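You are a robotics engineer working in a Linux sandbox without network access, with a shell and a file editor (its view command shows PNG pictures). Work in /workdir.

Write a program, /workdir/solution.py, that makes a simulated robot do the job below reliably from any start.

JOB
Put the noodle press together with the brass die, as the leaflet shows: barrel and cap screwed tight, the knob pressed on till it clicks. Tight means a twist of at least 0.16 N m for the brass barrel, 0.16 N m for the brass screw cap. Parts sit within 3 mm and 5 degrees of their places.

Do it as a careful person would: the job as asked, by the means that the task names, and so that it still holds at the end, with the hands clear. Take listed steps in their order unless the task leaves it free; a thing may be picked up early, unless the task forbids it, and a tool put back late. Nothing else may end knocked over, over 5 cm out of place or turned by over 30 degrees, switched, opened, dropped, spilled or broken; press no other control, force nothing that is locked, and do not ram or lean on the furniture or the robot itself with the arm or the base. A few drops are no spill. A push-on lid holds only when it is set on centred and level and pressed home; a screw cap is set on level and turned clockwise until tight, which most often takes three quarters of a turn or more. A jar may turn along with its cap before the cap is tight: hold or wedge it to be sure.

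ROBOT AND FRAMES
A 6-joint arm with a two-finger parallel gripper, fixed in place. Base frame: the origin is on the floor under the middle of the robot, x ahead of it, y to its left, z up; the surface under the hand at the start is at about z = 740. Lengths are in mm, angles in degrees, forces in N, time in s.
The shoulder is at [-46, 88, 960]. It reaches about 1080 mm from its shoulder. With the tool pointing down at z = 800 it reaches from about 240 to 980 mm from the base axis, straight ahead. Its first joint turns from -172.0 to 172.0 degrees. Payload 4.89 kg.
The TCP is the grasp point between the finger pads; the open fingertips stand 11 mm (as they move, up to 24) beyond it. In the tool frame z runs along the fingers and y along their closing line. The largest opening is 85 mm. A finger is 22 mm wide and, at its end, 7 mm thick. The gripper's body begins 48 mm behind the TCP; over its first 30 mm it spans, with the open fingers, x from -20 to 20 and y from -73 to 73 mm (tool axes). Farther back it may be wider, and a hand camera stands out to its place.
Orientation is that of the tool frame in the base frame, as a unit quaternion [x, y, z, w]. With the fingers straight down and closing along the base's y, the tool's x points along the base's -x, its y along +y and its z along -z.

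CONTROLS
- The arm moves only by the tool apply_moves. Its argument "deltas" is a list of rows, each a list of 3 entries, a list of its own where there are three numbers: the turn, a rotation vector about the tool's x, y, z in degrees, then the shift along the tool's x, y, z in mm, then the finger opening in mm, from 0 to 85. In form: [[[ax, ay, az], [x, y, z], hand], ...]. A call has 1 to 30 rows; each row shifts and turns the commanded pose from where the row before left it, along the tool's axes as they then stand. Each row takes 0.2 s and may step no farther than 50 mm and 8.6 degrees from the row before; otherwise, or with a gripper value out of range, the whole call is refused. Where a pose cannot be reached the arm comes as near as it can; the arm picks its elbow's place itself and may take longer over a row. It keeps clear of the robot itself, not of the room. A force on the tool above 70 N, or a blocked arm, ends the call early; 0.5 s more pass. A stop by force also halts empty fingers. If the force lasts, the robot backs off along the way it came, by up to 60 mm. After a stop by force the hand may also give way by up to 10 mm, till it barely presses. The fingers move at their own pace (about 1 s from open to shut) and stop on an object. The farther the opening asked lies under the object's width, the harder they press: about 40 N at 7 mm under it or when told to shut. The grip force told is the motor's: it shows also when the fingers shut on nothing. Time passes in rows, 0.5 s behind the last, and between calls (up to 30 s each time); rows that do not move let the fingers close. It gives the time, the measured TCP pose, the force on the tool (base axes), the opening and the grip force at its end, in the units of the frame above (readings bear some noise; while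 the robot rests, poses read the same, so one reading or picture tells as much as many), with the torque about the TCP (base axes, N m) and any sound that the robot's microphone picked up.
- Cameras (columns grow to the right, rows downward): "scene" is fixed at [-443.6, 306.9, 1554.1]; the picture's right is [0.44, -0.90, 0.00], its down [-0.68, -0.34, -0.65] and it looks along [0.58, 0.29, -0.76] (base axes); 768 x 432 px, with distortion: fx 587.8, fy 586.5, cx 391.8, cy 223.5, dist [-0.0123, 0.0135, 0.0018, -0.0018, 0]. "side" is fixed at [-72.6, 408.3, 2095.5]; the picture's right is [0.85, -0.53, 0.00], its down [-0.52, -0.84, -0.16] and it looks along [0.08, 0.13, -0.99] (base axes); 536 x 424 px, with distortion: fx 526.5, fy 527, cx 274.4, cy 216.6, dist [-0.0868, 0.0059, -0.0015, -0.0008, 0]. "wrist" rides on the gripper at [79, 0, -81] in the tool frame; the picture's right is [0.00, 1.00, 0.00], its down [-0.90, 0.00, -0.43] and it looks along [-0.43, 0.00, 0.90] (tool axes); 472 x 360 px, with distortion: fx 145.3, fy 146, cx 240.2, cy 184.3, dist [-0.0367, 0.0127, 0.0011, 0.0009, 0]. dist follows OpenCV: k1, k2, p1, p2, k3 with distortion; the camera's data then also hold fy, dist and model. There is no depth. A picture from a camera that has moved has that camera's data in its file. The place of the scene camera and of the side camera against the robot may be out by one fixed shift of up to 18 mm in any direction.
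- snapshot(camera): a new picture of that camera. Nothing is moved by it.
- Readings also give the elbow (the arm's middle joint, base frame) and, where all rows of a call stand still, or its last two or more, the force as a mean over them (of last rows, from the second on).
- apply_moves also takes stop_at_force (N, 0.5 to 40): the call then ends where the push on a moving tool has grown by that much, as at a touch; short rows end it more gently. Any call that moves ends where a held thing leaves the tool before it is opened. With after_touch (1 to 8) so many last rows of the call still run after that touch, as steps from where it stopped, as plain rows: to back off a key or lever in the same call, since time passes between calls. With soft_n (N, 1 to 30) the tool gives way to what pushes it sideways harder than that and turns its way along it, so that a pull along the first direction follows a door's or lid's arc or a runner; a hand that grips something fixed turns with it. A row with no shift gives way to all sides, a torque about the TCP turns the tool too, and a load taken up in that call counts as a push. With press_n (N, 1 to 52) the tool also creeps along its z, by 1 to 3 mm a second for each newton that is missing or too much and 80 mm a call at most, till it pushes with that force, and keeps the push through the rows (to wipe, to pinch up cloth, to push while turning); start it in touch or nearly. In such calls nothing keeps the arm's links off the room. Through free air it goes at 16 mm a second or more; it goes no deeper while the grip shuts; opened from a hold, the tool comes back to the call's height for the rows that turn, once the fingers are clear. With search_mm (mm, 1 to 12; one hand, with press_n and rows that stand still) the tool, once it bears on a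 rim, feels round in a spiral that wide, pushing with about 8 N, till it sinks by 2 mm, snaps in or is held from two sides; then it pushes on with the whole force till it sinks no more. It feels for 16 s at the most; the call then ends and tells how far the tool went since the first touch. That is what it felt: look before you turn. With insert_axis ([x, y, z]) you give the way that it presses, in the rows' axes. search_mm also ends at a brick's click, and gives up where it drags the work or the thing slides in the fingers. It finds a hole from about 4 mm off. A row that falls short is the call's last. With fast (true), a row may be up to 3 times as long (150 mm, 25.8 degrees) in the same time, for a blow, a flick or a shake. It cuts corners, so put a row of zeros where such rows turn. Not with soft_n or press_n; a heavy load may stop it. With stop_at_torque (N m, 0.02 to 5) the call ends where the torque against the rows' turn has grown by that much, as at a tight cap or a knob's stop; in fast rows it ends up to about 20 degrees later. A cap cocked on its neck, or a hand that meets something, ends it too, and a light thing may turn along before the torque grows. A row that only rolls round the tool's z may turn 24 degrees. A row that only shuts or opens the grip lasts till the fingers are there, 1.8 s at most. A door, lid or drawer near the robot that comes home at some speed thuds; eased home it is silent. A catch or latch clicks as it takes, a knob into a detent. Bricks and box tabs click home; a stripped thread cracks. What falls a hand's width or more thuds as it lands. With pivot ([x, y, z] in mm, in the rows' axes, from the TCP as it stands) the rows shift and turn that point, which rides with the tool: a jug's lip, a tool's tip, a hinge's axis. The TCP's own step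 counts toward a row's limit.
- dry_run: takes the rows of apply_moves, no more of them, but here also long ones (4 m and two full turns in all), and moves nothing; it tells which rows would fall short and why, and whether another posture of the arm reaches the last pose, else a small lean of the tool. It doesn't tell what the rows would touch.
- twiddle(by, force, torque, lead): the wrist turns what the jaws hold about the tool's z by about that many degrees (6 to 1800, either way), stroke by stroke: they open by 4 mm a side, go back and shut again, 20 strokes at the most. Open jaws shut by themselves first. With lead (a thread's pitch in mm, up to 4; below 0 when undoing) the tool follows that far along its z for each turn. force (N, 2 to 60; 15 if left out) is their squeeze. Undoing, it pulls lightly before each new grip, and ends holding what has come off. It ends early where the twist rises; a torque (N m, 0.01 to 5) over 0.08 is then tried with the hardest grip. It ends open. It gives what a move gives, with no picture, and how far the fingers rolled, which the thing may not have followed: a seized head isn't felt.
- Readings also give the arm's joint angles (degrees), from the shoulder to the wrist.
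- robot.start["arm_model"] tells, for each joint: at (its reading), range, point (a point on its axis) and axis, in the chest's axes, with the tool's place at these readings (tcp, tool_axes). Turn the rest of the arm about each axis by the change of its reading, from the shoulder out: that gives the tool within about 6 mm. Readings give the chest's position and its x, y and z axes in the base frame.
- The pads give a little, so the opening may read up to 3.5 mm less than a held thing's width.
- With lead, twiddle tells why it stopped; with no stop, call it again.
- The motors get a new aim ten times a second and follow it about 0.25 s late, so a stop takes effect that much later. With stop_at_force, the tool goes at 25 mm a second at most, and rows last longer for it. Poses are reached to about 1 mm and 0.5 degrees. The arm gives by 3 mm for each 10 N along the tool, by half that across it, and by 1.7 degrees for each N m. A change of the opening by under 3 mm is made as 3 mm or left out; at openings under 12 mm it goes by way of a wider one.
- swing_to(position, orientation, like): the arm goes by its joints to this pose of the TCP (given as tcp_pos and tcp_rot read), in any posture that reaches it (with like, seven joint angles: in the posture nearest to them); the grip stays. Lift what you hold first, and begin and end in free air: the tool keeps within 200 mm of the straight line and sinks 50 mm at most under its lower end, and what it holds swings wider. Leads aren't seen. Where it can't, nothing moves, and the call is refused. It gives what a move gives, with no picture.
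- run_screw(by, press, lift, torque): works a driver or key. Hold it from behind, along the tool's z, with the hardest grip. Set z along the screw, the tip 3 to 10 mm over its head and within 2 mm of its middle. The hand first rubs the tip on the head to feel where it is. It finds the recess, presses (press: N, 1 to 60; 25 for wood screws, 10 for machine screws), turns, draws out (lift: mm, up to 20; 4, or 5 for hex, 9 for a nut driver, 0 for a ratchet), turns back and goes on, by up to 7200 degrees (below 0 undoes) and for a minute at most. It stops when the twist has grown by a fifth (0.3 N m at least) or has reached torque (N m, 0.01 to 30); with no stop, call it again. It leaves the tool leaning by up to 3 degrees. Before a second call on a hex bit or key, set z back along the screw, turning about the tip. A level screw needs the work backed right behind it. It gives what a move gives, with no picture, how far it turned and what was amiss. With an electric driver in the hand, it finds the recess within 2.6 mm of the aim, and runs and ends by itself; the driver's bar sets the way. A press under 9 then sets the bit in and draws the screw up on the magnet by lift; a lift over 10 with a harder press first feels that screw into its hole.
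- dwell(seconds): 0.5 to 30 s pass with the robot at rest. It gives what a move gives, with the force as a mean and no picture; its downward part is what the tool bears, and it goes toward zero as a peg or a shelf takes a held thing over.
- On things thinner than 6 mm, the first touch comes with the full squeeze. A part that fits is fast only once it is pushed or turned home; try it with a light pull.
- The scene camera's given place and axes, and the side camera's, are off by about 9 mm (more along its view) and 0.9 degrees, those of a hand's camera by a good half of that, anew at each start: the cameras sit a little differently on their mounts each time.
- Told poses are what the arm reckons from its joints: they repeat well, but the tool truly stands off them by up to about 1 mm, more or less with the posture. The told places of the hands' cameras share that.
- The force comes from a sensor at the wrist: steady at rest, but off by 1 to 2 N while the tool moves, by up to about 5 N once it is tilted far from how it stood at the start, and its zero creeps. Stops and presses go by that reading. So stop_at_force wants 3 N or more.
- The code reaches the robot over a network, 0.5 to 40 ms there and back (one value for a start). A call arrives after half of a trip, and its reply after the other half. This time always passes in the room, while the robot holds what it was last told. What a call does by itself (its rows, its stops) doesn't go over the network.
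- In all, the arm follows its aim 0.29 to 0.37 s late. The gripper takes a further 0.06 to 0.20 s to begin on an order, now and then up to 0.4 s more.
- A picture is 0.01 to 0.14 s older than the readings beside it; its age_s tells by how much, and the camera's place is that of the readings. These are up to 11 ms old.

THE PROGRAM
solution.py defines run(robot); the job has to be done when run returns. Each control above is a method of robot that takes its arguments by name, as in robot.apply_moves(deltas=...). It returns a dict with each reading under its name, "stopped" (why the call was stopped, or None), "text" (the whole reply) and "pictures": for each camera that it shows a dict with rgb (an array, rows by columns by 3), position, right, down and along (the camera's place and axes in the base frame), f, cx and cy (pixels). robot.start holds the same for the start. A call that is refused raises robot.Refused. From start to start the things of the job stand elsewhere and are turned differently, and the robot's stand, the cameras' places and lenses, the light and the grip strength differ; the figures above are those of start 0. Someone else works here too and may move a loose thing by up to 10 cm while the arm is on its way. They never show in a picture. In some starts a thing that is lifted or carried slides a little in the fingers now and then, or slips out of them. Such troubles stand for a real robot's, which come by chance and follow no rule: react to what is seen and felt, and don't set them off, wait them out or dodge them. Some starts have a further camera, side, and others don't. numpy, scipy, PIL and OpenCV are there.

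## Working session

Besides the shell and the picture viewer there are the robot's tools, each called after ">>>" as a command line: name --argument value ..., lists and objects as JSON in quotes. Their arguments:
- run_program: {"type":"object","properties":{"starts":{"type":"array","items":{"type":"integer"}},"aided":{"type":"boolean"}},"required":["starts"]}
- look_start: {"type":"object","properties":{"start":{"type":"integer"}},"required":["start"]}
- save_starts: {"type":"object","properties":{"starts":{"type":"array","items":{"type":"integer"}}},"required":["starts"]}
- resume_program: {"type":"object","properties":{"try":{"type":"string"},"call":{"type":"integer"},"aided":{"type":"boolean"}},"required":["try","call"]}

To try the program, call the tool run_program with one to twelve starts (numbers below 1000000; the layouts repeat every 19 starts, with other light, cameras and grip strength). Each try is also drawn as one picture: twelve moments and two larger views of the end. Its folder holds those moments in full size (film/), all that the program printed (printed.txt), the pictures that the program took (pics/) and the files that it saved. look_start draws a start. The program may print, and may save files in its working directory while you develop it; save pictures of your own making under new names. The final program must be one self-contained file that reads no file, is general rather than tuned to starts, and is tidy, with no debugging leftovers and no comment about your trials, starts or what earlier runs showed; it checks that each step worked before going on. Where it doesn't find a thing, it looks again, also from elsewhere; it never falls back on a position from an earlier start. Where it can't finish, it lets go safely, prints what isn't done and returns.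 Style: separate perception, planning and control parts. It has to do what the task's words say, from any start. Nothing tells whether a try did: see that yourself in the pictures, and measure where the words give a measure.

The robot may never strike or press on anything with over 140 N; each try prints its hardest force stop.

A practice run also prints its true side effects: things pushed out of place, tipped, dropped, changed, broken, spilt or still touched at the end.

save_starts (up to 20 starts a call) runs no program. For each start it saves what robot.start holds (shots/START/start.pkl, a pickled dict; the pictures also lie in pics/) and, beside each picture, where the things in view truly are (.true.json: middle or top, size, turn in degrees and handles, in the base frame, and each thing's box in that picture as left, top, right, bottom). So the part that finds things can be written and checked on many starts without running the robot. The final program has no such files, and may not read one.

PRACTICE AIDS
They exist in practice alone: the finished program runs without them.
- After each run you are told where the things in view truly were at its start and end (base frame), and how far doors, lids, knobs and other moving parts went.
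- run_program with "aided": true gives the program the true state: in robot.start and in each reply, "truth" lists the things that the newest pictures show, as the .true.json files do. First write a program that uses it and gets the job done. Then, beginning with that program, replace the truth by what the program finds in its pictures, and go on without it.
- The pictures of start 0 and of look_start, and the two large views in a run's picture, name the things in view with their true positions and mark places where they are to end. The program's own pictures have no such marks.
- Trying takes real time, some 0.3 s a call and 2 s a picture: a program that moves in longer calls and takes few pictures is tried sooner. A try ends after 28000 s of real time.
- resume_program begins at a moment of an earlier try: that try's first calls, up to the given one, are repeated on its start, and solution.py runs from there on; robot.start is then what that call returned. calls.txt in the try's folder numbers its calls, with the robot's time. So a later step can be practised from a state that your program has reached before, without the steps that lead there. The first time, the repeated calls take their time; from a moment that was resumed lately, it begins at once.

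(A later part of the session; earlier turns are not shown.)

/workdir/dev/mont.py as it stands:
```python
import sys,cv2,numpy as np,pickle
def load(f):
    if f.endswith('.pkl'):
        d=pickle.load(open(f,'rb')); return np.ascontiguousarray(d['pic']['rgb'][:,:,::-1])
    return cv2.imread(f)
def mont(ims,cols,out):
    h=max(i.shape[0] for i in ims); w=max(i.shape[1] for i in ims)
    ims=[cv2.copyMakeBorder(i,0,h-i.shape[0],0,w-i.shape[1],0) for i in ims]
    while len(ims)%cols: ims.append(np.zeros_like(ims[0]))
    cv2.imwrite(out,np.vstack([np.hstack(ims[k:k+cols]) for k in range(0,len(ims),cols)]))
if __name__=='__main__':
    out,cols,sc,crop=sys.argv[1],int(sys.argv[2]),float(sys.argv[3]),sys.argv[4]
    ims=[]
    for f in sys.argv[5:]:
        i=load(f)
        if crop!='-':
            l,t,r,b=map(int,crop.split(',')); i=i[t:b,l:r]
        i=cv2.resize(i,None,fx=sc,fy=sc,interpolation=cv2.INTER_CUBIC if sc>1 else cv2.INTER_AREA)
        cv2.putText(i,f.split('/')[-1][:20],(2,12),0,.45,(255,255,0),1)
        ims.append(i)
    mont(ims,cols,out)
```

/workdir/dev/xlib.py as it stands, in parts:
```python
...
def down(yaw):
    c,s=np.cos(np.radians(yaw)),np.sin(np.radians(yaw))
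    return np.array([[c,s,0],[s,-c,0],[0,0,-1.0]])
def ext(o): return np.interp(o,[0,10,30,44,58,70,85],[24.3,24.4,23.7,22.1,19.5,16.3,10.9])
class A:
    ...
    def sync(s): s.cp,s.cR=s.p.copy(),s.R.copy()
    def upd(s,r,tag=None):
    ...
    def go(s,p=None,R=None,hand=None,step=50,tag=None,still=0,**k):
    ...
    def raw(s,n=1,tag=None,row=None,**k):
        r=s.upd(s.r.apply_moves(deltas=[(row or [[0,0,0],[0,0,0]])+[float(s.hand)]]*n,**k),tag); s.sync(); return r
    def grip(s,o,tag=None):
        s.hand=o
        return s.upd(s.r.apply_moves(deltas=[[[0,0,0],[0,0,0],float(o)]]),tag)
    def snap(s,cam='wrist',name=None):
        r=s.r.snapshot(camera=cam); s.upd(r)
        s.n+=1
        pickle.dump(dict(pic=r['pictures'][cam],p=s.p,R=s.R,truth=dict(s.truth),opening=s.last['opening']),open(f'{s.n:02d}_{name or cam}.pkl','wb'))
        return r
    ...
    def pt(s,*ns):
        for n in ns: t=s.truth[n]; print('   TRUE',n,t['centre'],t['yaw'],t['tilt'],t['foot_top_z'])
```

>>> resume_program --try "runs/005_start3" --call 43 --aided true

```text
start 3: the program ran to its end; ended at 241 s after 65 calls; force stops 0; side effects: none; picture: runs/006_start3/film.png
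truly, at the start (base frame, mm): press stand middle [823.0, 182.0, 781.0], turned -2.0 degrees; brass noodle die middle [621.0, 254.0, 745.0], turned 171.0 degrees; plunger middle [711.0, 3.0, 794.0], turned -171.0 degrees; brass barrel middle [699.0, 245.0, 777.0], turned -15.0 degrees; brass screw cap middle [886.0, 36.0, 747.0], turned -155.0 degrees; red knob middle [958.0, 119.0, 755.0], turned -40.0 degrees; steel ribbon die middle [630.0, 145.0, 745.0], turned 0.0 degrees; dough trough middle [390.0, 315.0, 775.0], turned 2.0 degrees
truly, at the end (base frame, mm): press stand middle [823.0, 182.0, 781.0], turned -3.0 degrees; brass noodle die middle [823.0, 182.0, 823.0], turned 171.0 degrees; plunger middle [805.0, 197.0, 905.0], turned -173.0 degrees; brass barrel middle [823.0, 182.0, 856.0], turned -12.0 degrees; brass screw cap middle [767.0, 21.0, 747.0], turned 82.0 degrees; red knob middle [965.0, 128.0, 755.0], turned -51.0 degrees; steel ribbon die middle [630.0, 145.0, 745.0], turned 0.0 degrees; noodle press leaflet middle [844.0, 439.0, 873.0], turned -9.0 degrees; long green strip middle [1168.0, 140.0, 764.0], turned 90.0 degrees
.1, -0.5, 1.0] | torque: [0.06, -0.16, -0.02] | o: 60.0 | gf: 0.1 | j: [-0.5, 69.2, 0.0, 35.1, 104.8, 89.9, -4.3] tilt 0.4
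-- grip | t: 221.7 | [940.2, 126.5, 772.0] | F: [-1.4, -0.3, 1.3] | mean force: [-1.5, -0.35, 1.31] | torque: [0.05, -0.2, -0.02] | o: 28.0 | gf: 0.0 | j: [-0.5, 69.2, 0.0, 35.2, 104.8, 89.8, -4.3] tilt 0.4
   TRUE red knob [965.0, 128.0, 755.0] -51.0 0 [740.0, 770.0]
   TRUE red knob [965.0, 128.0, 755.0] -51.0 0 [740.0, 770.0]
   TRUE plunger [802.0, 192.0, 905.0] -164.0 29 [843.0, 968.0]
-- down | t: 229.9 | [799.6, 179.1, 968.4] | F: [1.1, -1.5, 0.9] | torque: [-0.02, -0.11, -0.04] | o: 28.0 | gf: 0.2 | j: [3.5, 38.2, 0.0, 64.2, 103.2, 89.9, -0.2] | stopped in row 15: the force on the tool changed by as much as was asked; the commanded pose now lies on the row's line, as far along as the tool got tilt 0.7
   TRUE red knob [965.0, 128.0, 755.0] -51.0 0 [740.0, 770.0]
   TRUE plunger [802.0, 192.0, 905.0] -163.0 29 [843.0, 967.0]
-- press10 | t: 231.6 | [798.8, 180.4, 961.5] | F: [-0.2, -1.2, 3.0] | mean force: [1.23, -1.35, 4.4] | torque: [-0.05, -0.13, -0.02] | o: 28.4 | gf: 0.1 | j: [3.5, 38.4, 0.0, 64.9, 104.0, 89.9, -0.2] tilt 0.7
   TRUE red knob [965.0, 128.0, 755.0] -51.0 0 [740.0, 770.0]
   TRUE plunger [802.0, 192.0, 905.0] -163.0 29 [843.0, 967.0]
-- press20 | t: 233.3 | [799.5, 179.8, 948.4] | F: [2.9, -0.5, 8.3] | mean force: [2.24, -0.61, 7.75] | torque: [0.08, -0.12, -0.09] | o: 28.8 | gf: 0.2 | j: [3.4, 38.9, 0.0, 66.2, 106.0, 89.6, -0.2] tilt 1.0
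   TRUE red knob [965.0, 128.0, 755.0] -51.0 0 [740.0, 770.0]
   TRUE plunger [798.0, 195.0, 906.0] -163.0 31 [844.0, 968.0]
-- press30 | t: 235.0 | [800.7, 180.1, 928.7] | F: [4.5, -1.0, 13.0] | mean force: [3.51, -0.54, 10.5] | torque: [0.29, -0.11, -0.12] | o: 28.8 | gf: 0.5 | j: [3.4, 39.8, 0.0, 67.7, 108.5, 89.5, -0.2] tilt 1.2
   TRUE red knob [965.0, 128.0, 755.0] -51.0 0 [740.0, 770.0]
   TRUE plunger [789.0, 201.0, 906.0] -161.0 35 [844.0, 968.0]
-- press45 | t: 236.8 | [804.3, 175.6, 918.1] | F: [5.7, -10.9, 37.9] | mean force: [7.09, -3.55, 27.36] | torque: [-0.42, -0.51, -0.17] | o: 31.2 | gf: 8.1 | j: [3.5, 40.2, 0.0, 69.1, 111.7, 90.8, 0.1] tilt 2.5
   TRUE red knob [965.0, 128.0, 755.0] -51.0 0 [740.0, 770.0]
   TRUE plunger [790.0, 196.0, 903.0] -177.0 31 [842.0, 964.0]
   TRUE red knob [965.0, 128.0, 755.0] -51.0 0 [740.0, 770.0]
   TRUE plunger [805.0, 197.0, 905.0] -173.0 29 [843.0, 967.0]
   TRUE brass screw cap [767.0, 21.0, 747.0] 82.0 0 [740.0, 754.0]
```

```bash
cd /workdir; cat runs/006*/printed.txt | sed 's/| j: [^|]*//; s/the force on the tool changed by as much as was asked; the commanded pose now lies on the row.s line, as far along as the tool got/FORCE/' | head -24; ls runs/006*
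```

```text
-- at | t: 153.7 | [711.0, 2.9, 844.8] | F: [-0.6, 0.1, 0.7] | torque: [-0.03, -0.09, -0.02] | o: 40.0 | gf: 0.1 
-- grip | t: 155.4 | [711.0, 2.9, 844.7] | F: [-0.8, 0.3, 0.8] | mean force: [-0.63, 0.14, 0.89] | torque: [-0.02, -0.11, -0.02] | o: 11.6 | gf: 50.9 
   TRUE plunger [711.0, 3.0, 855.0] -171.0 0 [801.0, 909.0]
-- over | t: 161.7 | [823.0, 181.3, 1002.9] | F: [-1.1, -0.4, 0.4] | torque: [0.06, -0.16, -0.01] | o: 11.6 | gf: 51.1 
   TRUE plunger [823.0, 181.0, 952.0] -171.0 0 [898.0, 1006.0]
-- enter | t: 164.5 | [822.6, 181.8, 994.9] | F: [-1.0, 0.5, -0.6] | torque: [0.02, -0.12, -0.02] | o: 11.6 | gf: 51.0 | stopped in row 11: FORCE tilt 0.2
-- down | t: 166.6 | [822.5, 181.3, 967.6] | F: [-0.6, 0.6, -1.2] | torque: [0.09, -0.08, -0.03] | o: 11.6 | gf: 50.9 | stopped in row 8: FORCE tilt 0.2
   TRUE plunger [823.0, 181.0, 917.0] -171.0 0 [863.0, 971.0]
   TRUE plunger [823.0, 181.0, 917.0] -171.0 0 [863.0, 971.0]
-- grip | t: 175.5 | [885.8, 35.9, 763.5] | F: [-1.5, 0.0, 1.6] | mean force: [-1.06, 0.76, 1.1] | torque: [-0.02, -0.17, -0.02] | o: 58.0 | gf: 50.6 
   TRUE brass screw cap [823.0, 182.0, 959.0] -155.0 0 [952.0, 966.0]
-- enter | t: 186.2 | [823.7, 181.6, 948.1] | F: [-0.9, -0.2, 0.2] | torque: [-0.05, -0.19, 0.0] | o: 58.0 | gf: 51.0 | stopped in row 28: FORCE tilt 0.3
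-- down | t: 187.4 | [823.7, 181.3, 947.5] | F: [0.8, -1.5, 0.2] | torque: [-0.1, -0.11, -0.03] | o: 58.0 | gf: 51.3 | stopped in row 3: FORCE tilt 0.2
   TRUE brass screw cap [823.0, 181.0, 931.0] -155.0 0 [924.0, 938.0]
-- twiddle | t: 210.8 | [821.1, 182.5, 947.3] | F: [-0.4, 0.7, 1.3] | mean force: [-0.44, 0.51, 1.17] | torque: [-0.09, -0.03, -0.01] | o: 0.0 | gf: 40.7 | heard: thud | fingers rolled: 150.0 | strokes: 2 | stopped: the grip shut on nothing tilt 0.3
   TRUE brass screw cap [767.0, 21.0, 747.0] 82.0 0 [740.0, 754.0]
   TRUE brass barrel [823.0, 182.0, 856.0] -12.0 0 [818.0, 893.0]
   TRUE press stand [823.0, 182.0, 781.0] -3.0 0 [740.0, 823.0]
-- twiddle | t: 213.0 | [821.1, 182.5, 947.3] | F: [-0.2, 0.4, 1.1] | mean force: [-0.44, 0.52, 1.16] | torque: [-0.06, -0.02, -0.01] | o: 0.0 | gf: 40.9 | fingers rolled: 0.0 | strokes: 0 | stopped: the jaws are shut, and hold nothing tilt 0.3
   TRUE brass screw cap [767.0, 21.0, 747.0] 82.0 0 [740.0, 754.0]
   TRUE brass barrel [823.0, 182.0, 856.0] -12.0 0 [818.0, 893.0]
   TRUE press stand [823.0, 182.0, 781.0] -3.0 0 [740.0, 823.0]
-- at | t: 220.2 | [940.2, 126.5, 772.1] | F: [-1.1, -0.5, 1.0] | torque: [0.06, -0.16, -0.02] | o: 60.0 | gf: 0.1 
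-- grip | t: 221.7 | [940.2, 126.5, 772.0] | F: [-1.4, -0.3, 1.3] | mean force: [-1.5, -0.35, 1.31] | torque: [0.05, -0.2, -0.02] | o: 28.0 | gf: 0.0 
01_onbarrel.pkl
02_plunger.pkl
03_plheld.pkl
04_plover.pkl
05_plin.pkl
06_plleft.pkl
07_cap.pkl
08_capheld.pkl
09_capover.pkl
10_capon.pkl
11_tw.pkl
12_tw.pkl
13_capleft.pkl
14_knob.pkl
15_knobheld.pkl
16_knobover.pkl
17_knobon.pkl
18_pr.pkl
19_pr.pkl
20_pr.pkl
21_pr.pkl
22_end.pkl
23_scene.pkl
calls.txt
film
film.png
pics
printed.txt
solution.py
```

```bash
cd /workdir; python3 dev/mont.py v/a.png 4 1.6 125,70,355,300 runs/006_start3/{01,02,03,04,05,06,08,09}*.pkl; head -16 runs/006_start3/calls.txt | tail -5;  sed -n 44,62p runs/006_start3/calls.txt
cd dev; cat > x4.py <<'E'
def run(robot):
    a=A.__new__(A); a.r=robot; a.truth={}; a.n=0; a.hand=64
    a.upd(robot.dwell(seconds=.5)); a.sync()
    st=np.array([823,182.]); Y=down(180)
    a.grip(75); a.go([st[0],st[1],935],Y,still=1)
    c=np.array([711,3.])
    a.go([c[0],c[1],935],hand=40); a.z(885,still=1)
    a.z(848-28+ext(10),tag='at'); a.grip(0,tag='grip')
    a.z(1020); a.go([st[0],st[1]+.6,1020]); a.z(1003,still=1,tag='over')
    for z in (998,996,994,992,988,980,972,964,956,948,940,936,933,931):
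        r=a.z(z,step=2,still=3,tag='in')
        if r['mean force'][2]>25: break
    a.snap(name='plin'); a.pt('plunger')
    a.grip(40); a.z(975,still=1); a.snap(name='plleft'); a.pt('plunger')
E
cat xlib.py x4.py > ../solution.py
```

```text
12 13.3 s apply_moves
13 14.3 s apply_moves
14 14.4 s snapshot
15 18.5 s apply_moves
16 18.5 s snapshot
44 147.4 s dwell
45 148.5 s apply_moves
46 149.6 s apply_moves
47 149.6 s snapshot
48 151.5 s apply_moves
49 152.8 s apply_moves
50 152.8 s snapshot
51 153.7 s apply_moves
52 155.4 s apply_moves
53 156.7 s apply_moves
54 156.7 s snapshot
55 158.0 s apply_moves
56 160.6 s apply_moves
57 161.7 s apply_moves
58 161.7 s snapshot
59 164.5 s apply_moves
60 166.6 s apply_moves
61 166.6 s snapshot
62 168.8 s apply_moves
```

View /workdir/v/a.png

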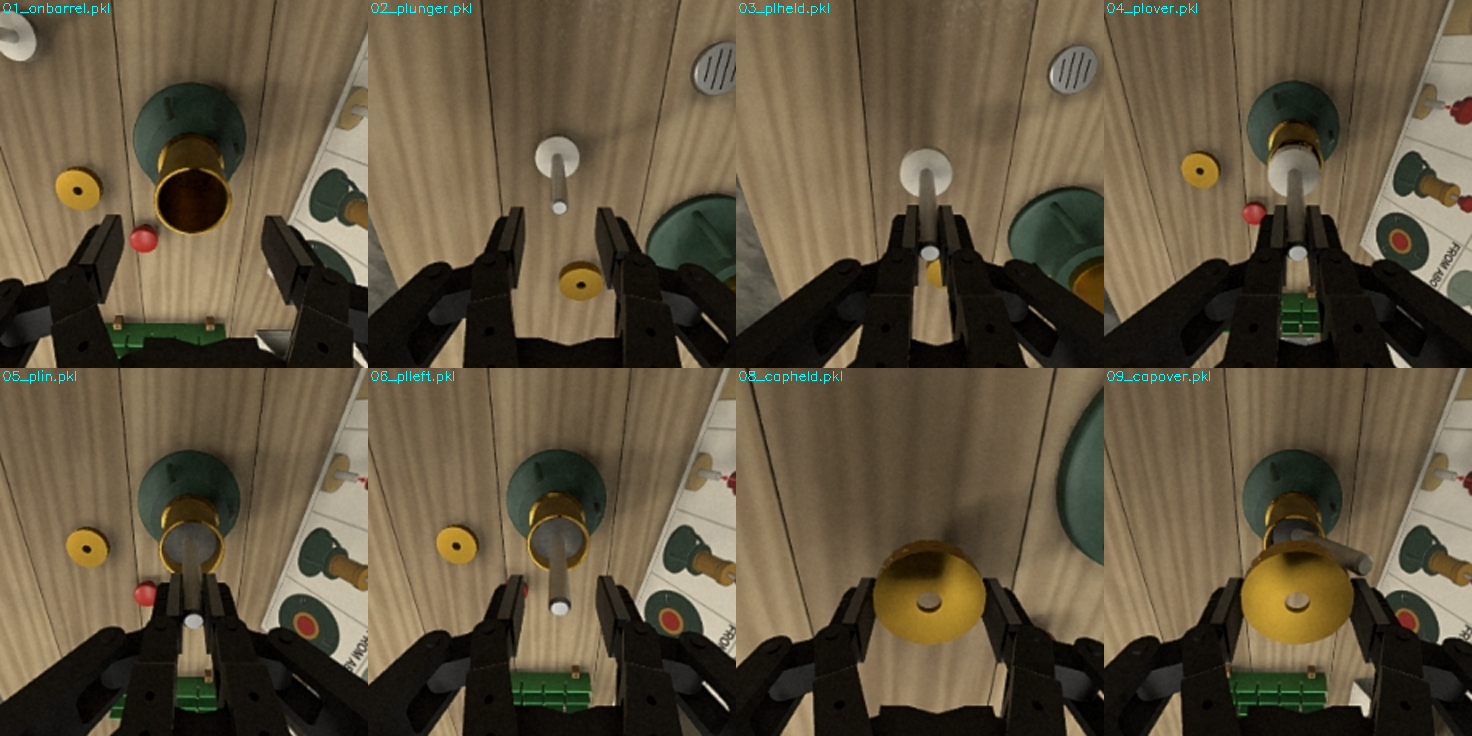

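>>> resume_program --try "runs/005_start3" --call 43 --aided true

```text
start 3: the program ran to its end; ended at 190 s after 28 calls; force stops 0; side effects: none; picture: runs/007_start3/film.png
truly, at the start (base frame, mm): press stand middle [823.0, 182.0, 781.0], turned -2.0 degrees; brass noodle die middle [621.0, 254.0, 745.0], turned 171.0 degrees; plunger middle [711.0, 3.0, 794.0], turned -171.0 degrees; brass barrel middle [699.0, 245.0, 777.0], turned -15.0 degrees; brass screw cap middle [886.0, 36.0, 747.0], turned -155.0 degrees; red knob middle [958.0, 119.0, 755.0], turned -40.0 degrees; steel ribbon die middle [630.0, 145.0, 745.0], turned 0.0 degrees; dough trough middle [390.0, 315.0, 775.0], turned 2.0 degrees
truly, at the end (base frame, mm): press stand middle [823.0, 182.0, 781.0], turned -3.0 degrees; plunger middle [823.0, 182.0, 882.0], turned -171.0 degrees; brass barrel middle [823.0, 182.0, 856.0], turned -12.0 degrees; brass screw cap middle [886.0, 36.0, 747.0], turned -155.0 degrees; red knob middle [958.0, 119.0, 755.0], turned -40.0 degrees; noodle press leaflet middle [844.0, 439.0, 873.0], turned -9.0 degrees; steel ribbon die middle [630.0, 145.0, 745.0], turned 0.0 degrees; long green strip middle [1168.0, 140.0, 764.0], turned 90.0 degrees; long green strip middle [1204.0, 140.0, 764.0], turned 90.0 degrees
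] | mean force: [-1.34, 0.08, 1.4] | torque: [0.06, -0.14, -0.01] | o: 11.6 | gf: 50.5 | j: [3.7, 41.9, 0.0, 53.9, 95.7, 90.1, 3.7] tilt 0.3
-- in | t: 166.7 | [822.6, 182.5, 992.3] | F: [-1.3, -0.1, 2.5] | mean force: [-1.36, -0.19, 2.23] | torque: [0.05, -0.08, -0.03] | o: 11.6 | gf: 50.3 | j: [3.7, 41.9, 0.0, 54.2, 95.9, 90.1, 3.7] tilt 0.3
-- in | t: 168.5 | [823.0, 182.2, 988.5] | F: [-1.2, 0.6, 2.5] | mean force: [-1.57, 0.6, 2.56] | torque: [-0.02, -0.04, -0.01] | o: 11.6 | gf: 50.8 | j: [3.6, 42.0, 0.0, 54.6, 96.4, 90.1, 3.7] tilt 0.3
-- in | t: 170.8 | [822.9, 182.6, 980.8] | F: [-1.6, 0.4, 2.9] | mean force: [-1.65, 0.31, 2.85] | torque: [-0.01, -0.06, -0.02] | o: 11.6 | gf: 50.6 | j: [3.7, 42.2, 0.0, 55.4, 97.4, 90.1, 3.7] tilt 0.3
-- in | t: 173.1 | [823.1, 182.2, 973.0] | F: [-1.4, 0.6, 2.2] | mean force: [-1.46, 0.77, 2.13] | torque: [0.03, -0.04, 0.0] | o: 11.6 | gf: 51.1 | j: [3.6, 42.4, 0.0, 56.3, 98.4, 90.1, 3.7] tilt 0.3
-- in | t: 175.4 | [823.2, 182.3, 964.6] | F: [-1.4, 0.4, 2.0] | mean force: [-1.23, 0.6, 1.9] | torque: [0.0, -0.02, -0.02] | o: 11.6 | gf: 50.4 | j: [3.6, 42.6, 0.0, 57.1, 99.5, 90.1, 3.7] tilt 0.3
-- in | t: 177.7 | [822.6, 182.5, 956.6] | F: [-1.3, 0.6, 2.5] | mean force: [-1.39, 0.58, 2.47] | torque: [-0.05, -0.09, 0.01] | o: 11.6 | gf: 50.9 | j: [3.7, 42.7, 0.0, 58.0, 100.6, 90.1, 3.7] tilt 0.3
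-- in | t: 180.0 | [822.6, 182.4, 948.9] | F: [-1.1, 0.4, 2.3] | mean force: [-1.13, 0.49, 2.63] | torque: [0.02, -0.1, -0.01] | o: 11.6 | gf: 50.8 | j: [3.6, 43.0, 0.0, 58.8, 101.6, 90.1, 3.7] tilt 0.3
-- in | t: 182.2 | [822.5, 182.5, 941.2] | F: [-1.6, 0.8, 2.7] | mean force: [-1.63, 0.67, 2.65] | torque: [-0.08, -0.09, -0.01] | o: 11.6 | gf: 50.8 | j: [3.7, 43.3, 0.0, 59.4, 102.5, 90.1, 3.7] tilt 0.3
-- in | t: 184.1 | [822.8, 182.4, 936.8] | F: [-0.5, 0.8, 1.5] | mean force: [-0.9, 0.96, 1.62] | torque: [0.02, 0.0, -0.01] | o: 11.6 | gf: 50.6 | j: [3.6, 43.4, 0.0, 59.8, 103.1, 90.1, 3.7] tilt 0.3
-- in | t: 185.8 | [822.8, 182.2, 933.7] | F: [-1.3, 0.4, 2.8] | mean force: [-1.63, 0.78, 2.83] | torque: [0.04, -0.06, -0.01] | o: 11.6 | gf: 50.6 | j: [3.6, 43.5, 0.0, 60.1, 103.4, 90.1, 3.7] tilt 0.3
-- in | t: 187.5 | [822.8, 182.3, 933.0] | F: [-1.8, 0.7, 4.3] | mean force: [-1.67, 0.43, 4.05] | torque: [-0.04, -0.15, -0.01] | o: 11.6 | gf: 50.8 | j: [3.6, 43.5, 0.0, 60.3, 103.6, 90.1, 3.7] tilt 0.2
   TRUE plunger [823.0, 182.0, 882.0] -171.0 0 [828.0, 936.0]
   TRUE plunger [823.0, 182.0, 882.0] -171.0 0 [828.0, 936.0]
```

```bash
cd /workdir; tail -2 runs/007_start3/calls.txt; cd dev; sed -i "s/L=\[l for l in r\['text'\].split('\\\\n') if not l.startswith(('chest','elbow','joints allow','tcp_rot'))\]/L=[l[:60] for l in r['text'].split('\\\\n') if not l.startswith(('chest','elbow','joint','tcp_rot','ft_force' if 'mean force' in r else 'zz'))]/" xlib.py; grep -n "L=\[" xlib.py; cat > x4.py <<'E'
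def run(robot):
    a=A.__new__(A); a.r=robot; a.truth={}; a.n=0; a.hand=40
    a.upd(robot.dwell(seconds=.5)); a.sync()
    st=np.array([823,182.2]); Y=down(180)
    c=np.array([886,36.])
    a.go([c[0],c[1],975],Y,hand=75); a.z(790,still=1); a.snap(name='cap'); a.z(743+ext(58)); a.grip(45,tag='grip'); a.z(800,still=1); a.snap(name='capheld')
    a.z(975); a.go([st[0],st[1],975],still=1); a.snap(name='capover'); a.pt('brass screw cap')
    r=a.z(935,step=1.1,stop_at_force=6,tag='enter'); 
    if r['stopped']: return
    a.z(895,step=3,stop_at_force=6,tag='down'); a.snap(name='capon'); a.pt('brass screw cap')
    for i in range(2):
        r=a.upd(robot.twiddle(by=1500,force=30,torque=0.22,lead=1.5),'twiddle'); a.sync(); a.hand=r['opening']
        a.snap(name='tw'); a.pt('brass screw cap','brass barrel','press stand','plunger')
    a.grip(80); a.z(975,still=1); a.snap(name='capleft')
    c=np.array([958,119.])
    a.go([900,119,975],Y,hand=60); a.go([c[0],c[1],850]); a.z(810,still=1); a.snap(name='knob'); a.z(750+ext(40),tag='at'); a.grip(28,tag='grip'); a.z(820,still=1); a.snap(name='knobheld'); a.pt('red knob')
    a.z(850); a.go([900,119,990]); a.go([st[0],st[1],990],still=1); a.snap(name='knobover'); a.pt('red knob','plunger')
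    a.z(940,step=1.1,stop_at_force=5,tag='down'); a.snap(name='knobon'); a.pt('red knob','plunger')
    for f in (10,20,30,45):
        a.raw(8,press_n=f,tag=f'press{f}'); a.snap(name='pr'); a.pt('red knob','plunger')
    a.grip(60); a.z(1020,still=1); a.snap(name='end'); a.snap('scene');a.pt('red knob','plunger','brass screw cap')
E
cat xlib.py x4.py > ../solution.py
```

```text
70 189.9 s apply_moves
71 190.0 s snapshot
17:            L=[l[:60] for l in r['text'].split('\n') if not l.startswith(('chest','elbow','joint','tcp_rot','ft_force' if 'mean force' in r else 'zz'))]
```

>>> resume_program --try "runs/007_start3" --call 71 --aided true

```text
start 3: the program ran to its end; ended at 338 s after 49 calls; force stops 0; side effects: none; picture: runs/008_start3/film.png
truly, at the start (base frame, mm): press stand middle [823.0, 182.0, 781.0], turned -2.0 degrees; brass noodle die middle [621.0, 254.0, 745.0], turned 171.0 degrees; plunger middle [711.0, 3.0, 794.0], turned -171.0 degrees; brass barrel middle [699.0, 245.0, 777.0], turned -15.0 degrees; brass screw cap middle [886.0, 36.0, 747.0], turned -155.0 degrees; red knob middle [958.0, 119.0, 755.0], turned -40.0 degrees; steel ribbon die middle [630.0, 145.0, 745.0], turned 0.0 degrees; dough trough middle [390.0, 315.0, 775.0], turned 2.0 degrees
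truly, at the end (base frame, mm): press stand middle [823.0, 182.0, 781.0], turned -3.0 degrees; plunger middle [823.0, 182.0, 882.0], turned -171.0 degrees; brass barrel middle [823.0, 182.0, 856.0], turned -12.0 degrees; brass screw cap middle [823.0, 182.0, 892.0], turned -148.0 degrees; red knob middle [823.0, 182.0, 939.0], turned -40.0 degrees; noodle press leaflet middle [844.0, 439.0, 873.0], turned -9.0 degrees; steel ribbon die middle [630.0, 145.0, 745.0], turned 0.0 degrees; long green strip middle [1168.0, 140.0, 764.0], turned 90.0 degrees; long green strip middle [1204.0, 140.0, 764.0], turned 90.0 degrees
strokes: 2 | stopped: the twist at the wrist rose to the torque asked for tilt 0.9
   TRUE brass screw cap [823.0, 182.0, 892.0] -148.0 0 [885.0, 899.0]
   TRUE brass barrel [823.0, 182.0, 856.0] -12.0 0 [818.0, 893.0]
   TRUE press stand [823.0, 182.0, 781.0] -3.0 0 [740.0, 823.0]
   TRUE plunger [823.0, 182.0, 882.0] -171.0 0 [828.0, 936.0]
-- at | t: 310.3 | [957.8, 119.7, 772.0] | F: [-1.0, 0.3, 1.0] | torque: [-0.03, -0.12, 0.0] | o: 60.4 | gf: 0.0 tilt 0.3
-- grip | t: 312.0 | [957.6, 119.7, 772.1] | mean force: [-1.3, 0.01, 2.04] | torque: [0.01, -0.13, 0.0] | o: 39.6 | gf: 46.1 tilt 0.3
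   TRUE red knob [958.0, 119.0, 802.0] -40.0 0 [787.0, 817.0]
   TRUE red knob [823.0, 182.0, 973.0] -40.0 0 [958.0, 988.0]
   TRUE plunger [823.0, 182.0, 882.0] -171.0 0 [828.0, 936.0]
-- down | t: 323.7 | [822.7, 182.7, 957.7] | F: [-1.0, -0.2, 1.7] | torque: [0.01, -0.13, -0.01] | o: 39.6 | gf: 46.1 tilt 0.3
-- down | t: 325.0 | [822.7, 182.7, 957.7] | F: [-0.8, -0.2, 1.7] | torque: [0.0, -0.13, -0.01] | o: 39.6 | gf: 46.1 | stopped in row 4: the force on the tool changed by as much a tilt 0.3
   TRUE red knob [823.0, 182.0, 940.0] -40.0 0 [925.0, 955.0]
   TRUE plunger [823.0, 182.0, 882.0] -171.0 0 [828.0, 936.0]
-- press10 | t: 327.4 | [822.9, 182.7, 957.6] | mean force: [-1.55, -0.32, 8.71] | torque: [0.03, -0.1, -0.01] | o: 39.6 | gf: 46.1 tilt 0.2
   TRUE red knob [823.0, 182.0, 940.0] -40.0 0 [925.0, 955.0]
   TRUE plunger [823.0, 182.0, 882.0] -171.0 0 [828.0, 936.0]
-- press20 | t: 329.7 | [823.2, 182.6, 957.4] | mean force: [-2.61, -0.29, 18.19] | torque: [0.01, -0.06, -0.01] | o: 39.6 | gf: 45.9 tilt 0.1
   TRUE red knob [824.0, 182.0, 940.0] -40.0 0 [925.0, 955.0]
   TRUE plunger [823.0, 182.0, 882.0] -171.0 0 [828.0, 936.0]
-- press30 | t: 332.0 | [823.2, 182.8, 957.4] | mean force: [-3.14, -0.48, 28.24] | torque: [0.03, -0.06, -0.01] | o: 39.6 | gf: 46.8 tilt 0.5
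   TRUE red knob [824.0, 182.0, 940.0] -40.0 0 [925.0, 955.0]
   TRUE plunger [823.0, 182.0, 882.0] -171.0 0 [828.0, 936.0]
-- press45 | t: 334.4 | [823.1, 182.5, 954.0] | mean force: [-5.55, -0.25, 40.79] | torque: [0.09, -0.2, 0.02] | o: 39.6 | gf: 46.8 | heard: snap tilt 1.1
   TRUE red knob [824.0, 182.0, 939.0] -40.0 0 [924.0, 954.0]
   TRUE plunger [824.0, 182.0, 882.0] -171.0 0 [828.0, 936.0]
   TRUE red knob [823.0, 182.0, 939.0] -40.0 0 [924.0, 954.0]
   TRUE plunger [823.0, 182.0, 882.0] -171.0 0 [828.0, 936.0]
   TRUE brass screw cap [823.0, 182.0, 892.0] -148.0 0 [885.0, 899.0]
```

```bash
cd /workdir; cat runs/008*/printed.txt | head -20; python3 dev/mont.py v/a.png 4 1.6 125,70,355,300 runs/008_start3/{03,04,05,07,08,09,10,15}*.pkl
```

```text
-- grip | t: 196.6 | [885.5, 36.1, 762.9] | mean force: [-0.92, -0.51, 1.68] | torque: [0.14, -0.11, -0.02] | o: 58.0 | gf: 50.7 tilt 0.4
   TRUE brass screw cap [822.0, 182.0, 960.0] -155.0 0 [952.0, 967.0]
-- enter | t: 207.6 | [822.6, 182.0, 942.8] | F: [-1.0, -0.1, -0.2] | torque: [0.01, -0.15, -0.02] | o: 58.0 | gf: 50.6 tilt 0.3
-- enter | t: 209.7 | [822.9, 182.0, 934.6] | F: [-0.8, -0.1, -0.2] | torque: [0.02, -0.1, 0.0] | o: 58.0 | gf: 50.4 tilt 0.3
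-- down | t: 212.4 | [822.7, 182.2, 912.7] | F: [-1.1, -0.2, 1.5] | torque: [0.05, -0.18, -0.03] | o: 58.0 | gf: 50.9 | stopped in row 11: the force on the tool changed by as much  tilt 0.4
   TRUE brass screw cap [823.0, 182.0, 897.0] -155.0 0 [890.0, 904.0]
-- twiddle | t: 280.3 | [823.7, 182.9, 911.0] | mean force: [-1.1, -0.33, 1.64] | torque: [0.03, -0.17, -0.02] | o: 72.4 | gf: 0.1 | fingers rolled: 1050.0 | strokes: 7 tilt 0.9
   TRUE brass screw cap [823.0, 182.0, 892.0] -124.0 0 [885.0, 899.0]
   TRUE brass barrel [823.0, 182.0, 856.0] -12.0 0 [818.0, 893.0]
   TRUE press stand [823.0, 182.0, 781.0] -3.0 0 [740.0, 823.0]
   TRUE plunger [823.0, 182.0, 882.0] -171.0 0 [828.0, 936.0]
-- twiddle | t: 303.2 | [823.6, 182.5, 911.6] | mean force: [-0.94, -0.61, 0.49] | torque: [0.09, -0.14, -0.02] | o: 72.4 | gf: 0.1 | fingers rolled: 18.0 | strokes: 2 | stopped: the twist at the wrist rose to the torque asked for tilt 0.9
   TRUE brass screw cap [823.0, 182.0, 892.0] -148.0 0 [885.0, 899.0]
   TRUE brass barrel [823.0, 182.0, 856.0] -12.0 0 [818.0, 893.0]
   TRUE press stand [823.0, 182.0, 781.0] -3.0 0 [740.0, 823.0]
   TRUE plunger [823.0, 182.0, 882.0] -171.0 0 [828.0, 936.0]
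-- at | t: 310.3 | [957.8, 119.7, 772.0] | F: [-1.0, 0.3, 1.0] | torque: [-0.03, -0.12, 0.0] | o: 60.4 | gf: 0.0 tilt 0.3
-- grip | t: 312.0 | [957.6, 119.7, 772.1] | mean force: [-1.3, 0.01, 2.04] | torque: [0.01, -0.13, 0.0] | o: 39.6 | gf: 46.1 tilt 0.3
   TRUE red knob [958.0, 119.0, 802.0] -40.0 0 [787.0, 817.0]
   TRUE red knob [823.0, 182.0, 973.0] -40.0 0 [958.0, 988.0]
```

View /workdir/v/a.png

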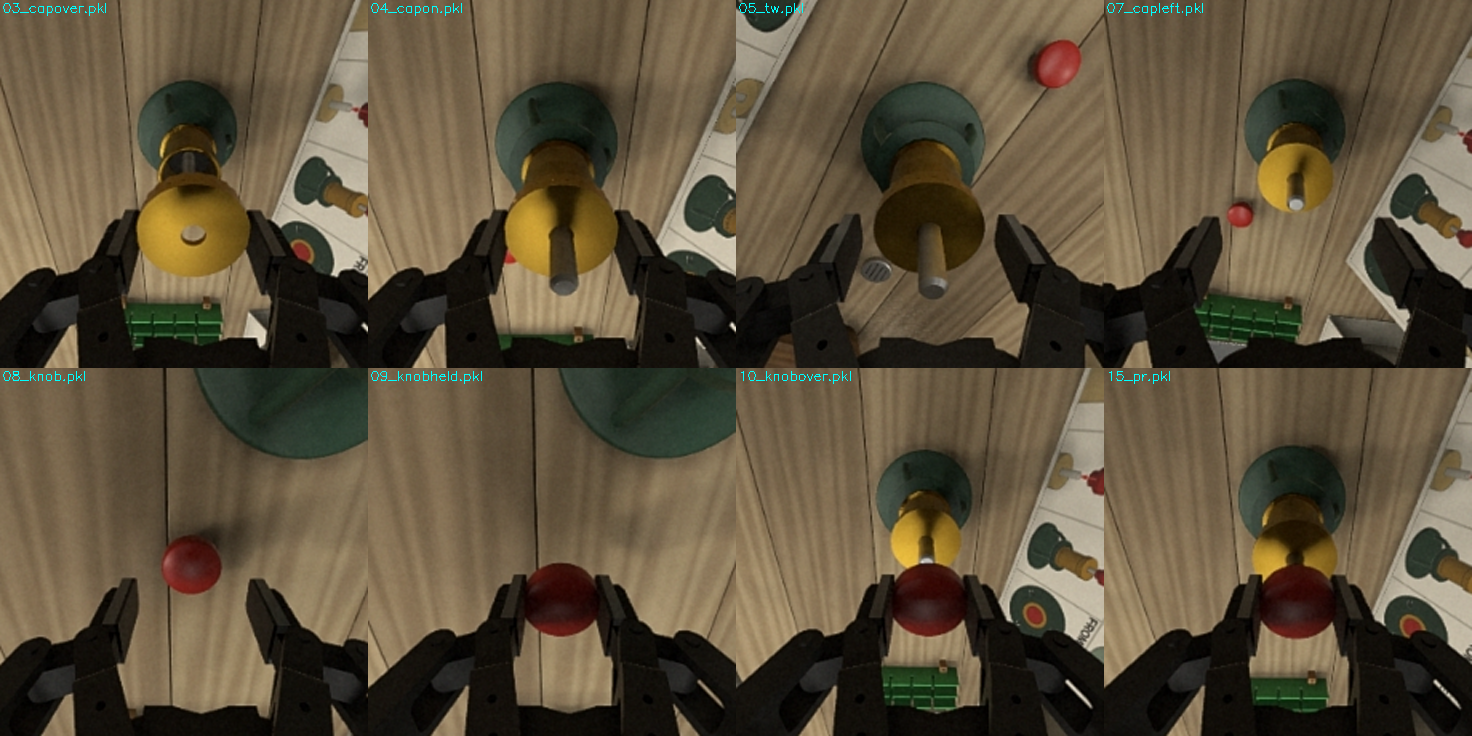

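```bash
cd /workdir; grep -n twiddle runs/008_start3/calls.txt; cd dev; cat > x4.py <<'E'
def run(robot):
    a=A.__new__(A); a.r=robot; a.truth={}; a.n=0; a.hand=72
    a.upd(robot.dwell(seconds=.5)); a.sync()
    def tq():
        return np.round(np.mean([a.upd(robot.dwell(seconds=.5))['torque'][2] for i in range(3)]),3)
    print('zero',tq())
    a.grip(45); print('gripped',tq())
    for i in range(12):
        a.upd(robot.apply_moves(deltas=[[[0,0,1.0 if i<8 else 4.0],[0,0,0],45]])); print(i,a.last['torque'][2],tq(),a.last['joint angles'][6])
        if i%4==3: a.snap(); a.pt('press stand','brass barrel','brass screw cap')
    a.grip(80); a.sync(); a.z(1000); a.go([760,-20,1000],down(180))
    a.go([900,-150,1080],down(135),hand=64,still=1); a.snap('scene')
    a.go(R=down(45),still=1); a.snap('scene')
E
cat xlib.py x4.py > ../solution.py
```

```text
38:38 81.1 s twiddle
40:40 133.0 s twiddle
42:42 146.3 s twiddle
87:87 280.3 s twiddle
89:89 303.2 s twiddle
```

>>> resume_program --try "runs/008_start3" --call 89 --aided true

```text
start 3: the program ran to its end; ended at 369 s after 66 calls; force stops 0; side effects: none; picture: runs/009_start3/film.png
truly, at the start (base frame, mm): press stand middle [823.0, 182.0, 781.0], turned -2.0 degrees; brass noodle die middle [621.0, 254.0, 745.0], turned 171.0 degrees; plunger middle [711.0, 3.0, 794.0], turned -171.0 degrees; brass barrel middle [699.0, 245.0, 777.0], turned -15.0 degrees; brass screw cap middle [886.0, 36.0, 747.0], turned -155.0 degrees; red knob middle [958.0, 119.0, 755.0], turned -40.0 degrees; steel ribbon die middle [630.0, 145.0, 745.0], turned 0.0 degrees; dough trough middle [390.0, 315.0, 775.0], turned 2.0 degrees
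truly, at the end (base frame, mm): press stand middle [822.0, 183.0, 781.0], turned -15.0 degrees; plunger middle [822.0, 183.0, 882.0], turned 174.0 degrees; brass barrel middle [822.0, 183.0, 856.0], turned -27.0 degrees; brass screw cap middle [822.0, 183.0, 892.0], turned -170.0 degrees; red knob middle [958.0, 119.0, 755.0], turned -40.0 degrees
zero -0.027
gripped -0.017
0 0.26 0.25 -4.0
1 0.27 0.253 -3.0
2 0.27 0.263 -2.0
3 0.27 0.263 -1.0
   TRUE press stand [823.0, 182.0, 781.0] -3.0 0 [740.0, 823.0]
   TRUE brass barrel [823.0, 182.0, 856.0] -12.0 0 [818.0, 893.0]
   TRUE brass screw cap [823.0, 182.0, 892.0] -151.0 0 [885.0, 899.0]
4 0.27 0.267 -0.1
5 0.27 0.267 0.9
6 0.29 0.27 1.9
7 0.29 0.277 2.9
   TRUE press stand [823.0, 182.0, 781.0] -3.0 0 [740.0, 823.0]
   TRUE brass barrel [823.0, 182.0, 856.0] -12.0 0 [818.0, 893.0]
   TRUE brass screw cap [823.0, 182.0, 892.0] -155.0 0 [885.0, 899.0]
8 0.68 0.677 6.1
9 0.73 0.687 10.1
10 0.68 0.653 14.2
11 0.53 0.523 18.5
   TRUE press stand [822.0, 183.0, 781.0] -15.0 0 [740.0, 823.0]
   TRUE brass barrel [822.0, 183.0, 856.0] -27.0 0 [818.0, 893.0]
   TRUE brass screw cap [822.0, 183.0, 892.0] -170.0 0 [885.0, 899.0]
```

```bash
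cd /workdir; python3 dev/mont.py v/a.png 2 1 - runs/009_start3/{04,05}*.pkl;  python3 - <<'E'
import cv2,numpy as np
a=cv2.imread('shots/8/pics/000_scene.png')[0:260,130:330]; b=cv2.imread('shots/13/pics/000_scene.png')[0:260,470:670]
c=cv2.imread('v/a.png')
d=cv2.resize(np.hstack([a,b]),None,fx=2.5,fy=2.5,interpolation=cv2.INTER_CUBIC)
d=(255*(d/255)**.6).astype(np.uint8)
d=cv2.copyMakeBorder(d,0,0,0,c.shape[1]-d.shape[1],0)
cv2.imwrite('v/a.png',np.vstack([c,d]))
E
```

```text
(no output)
```

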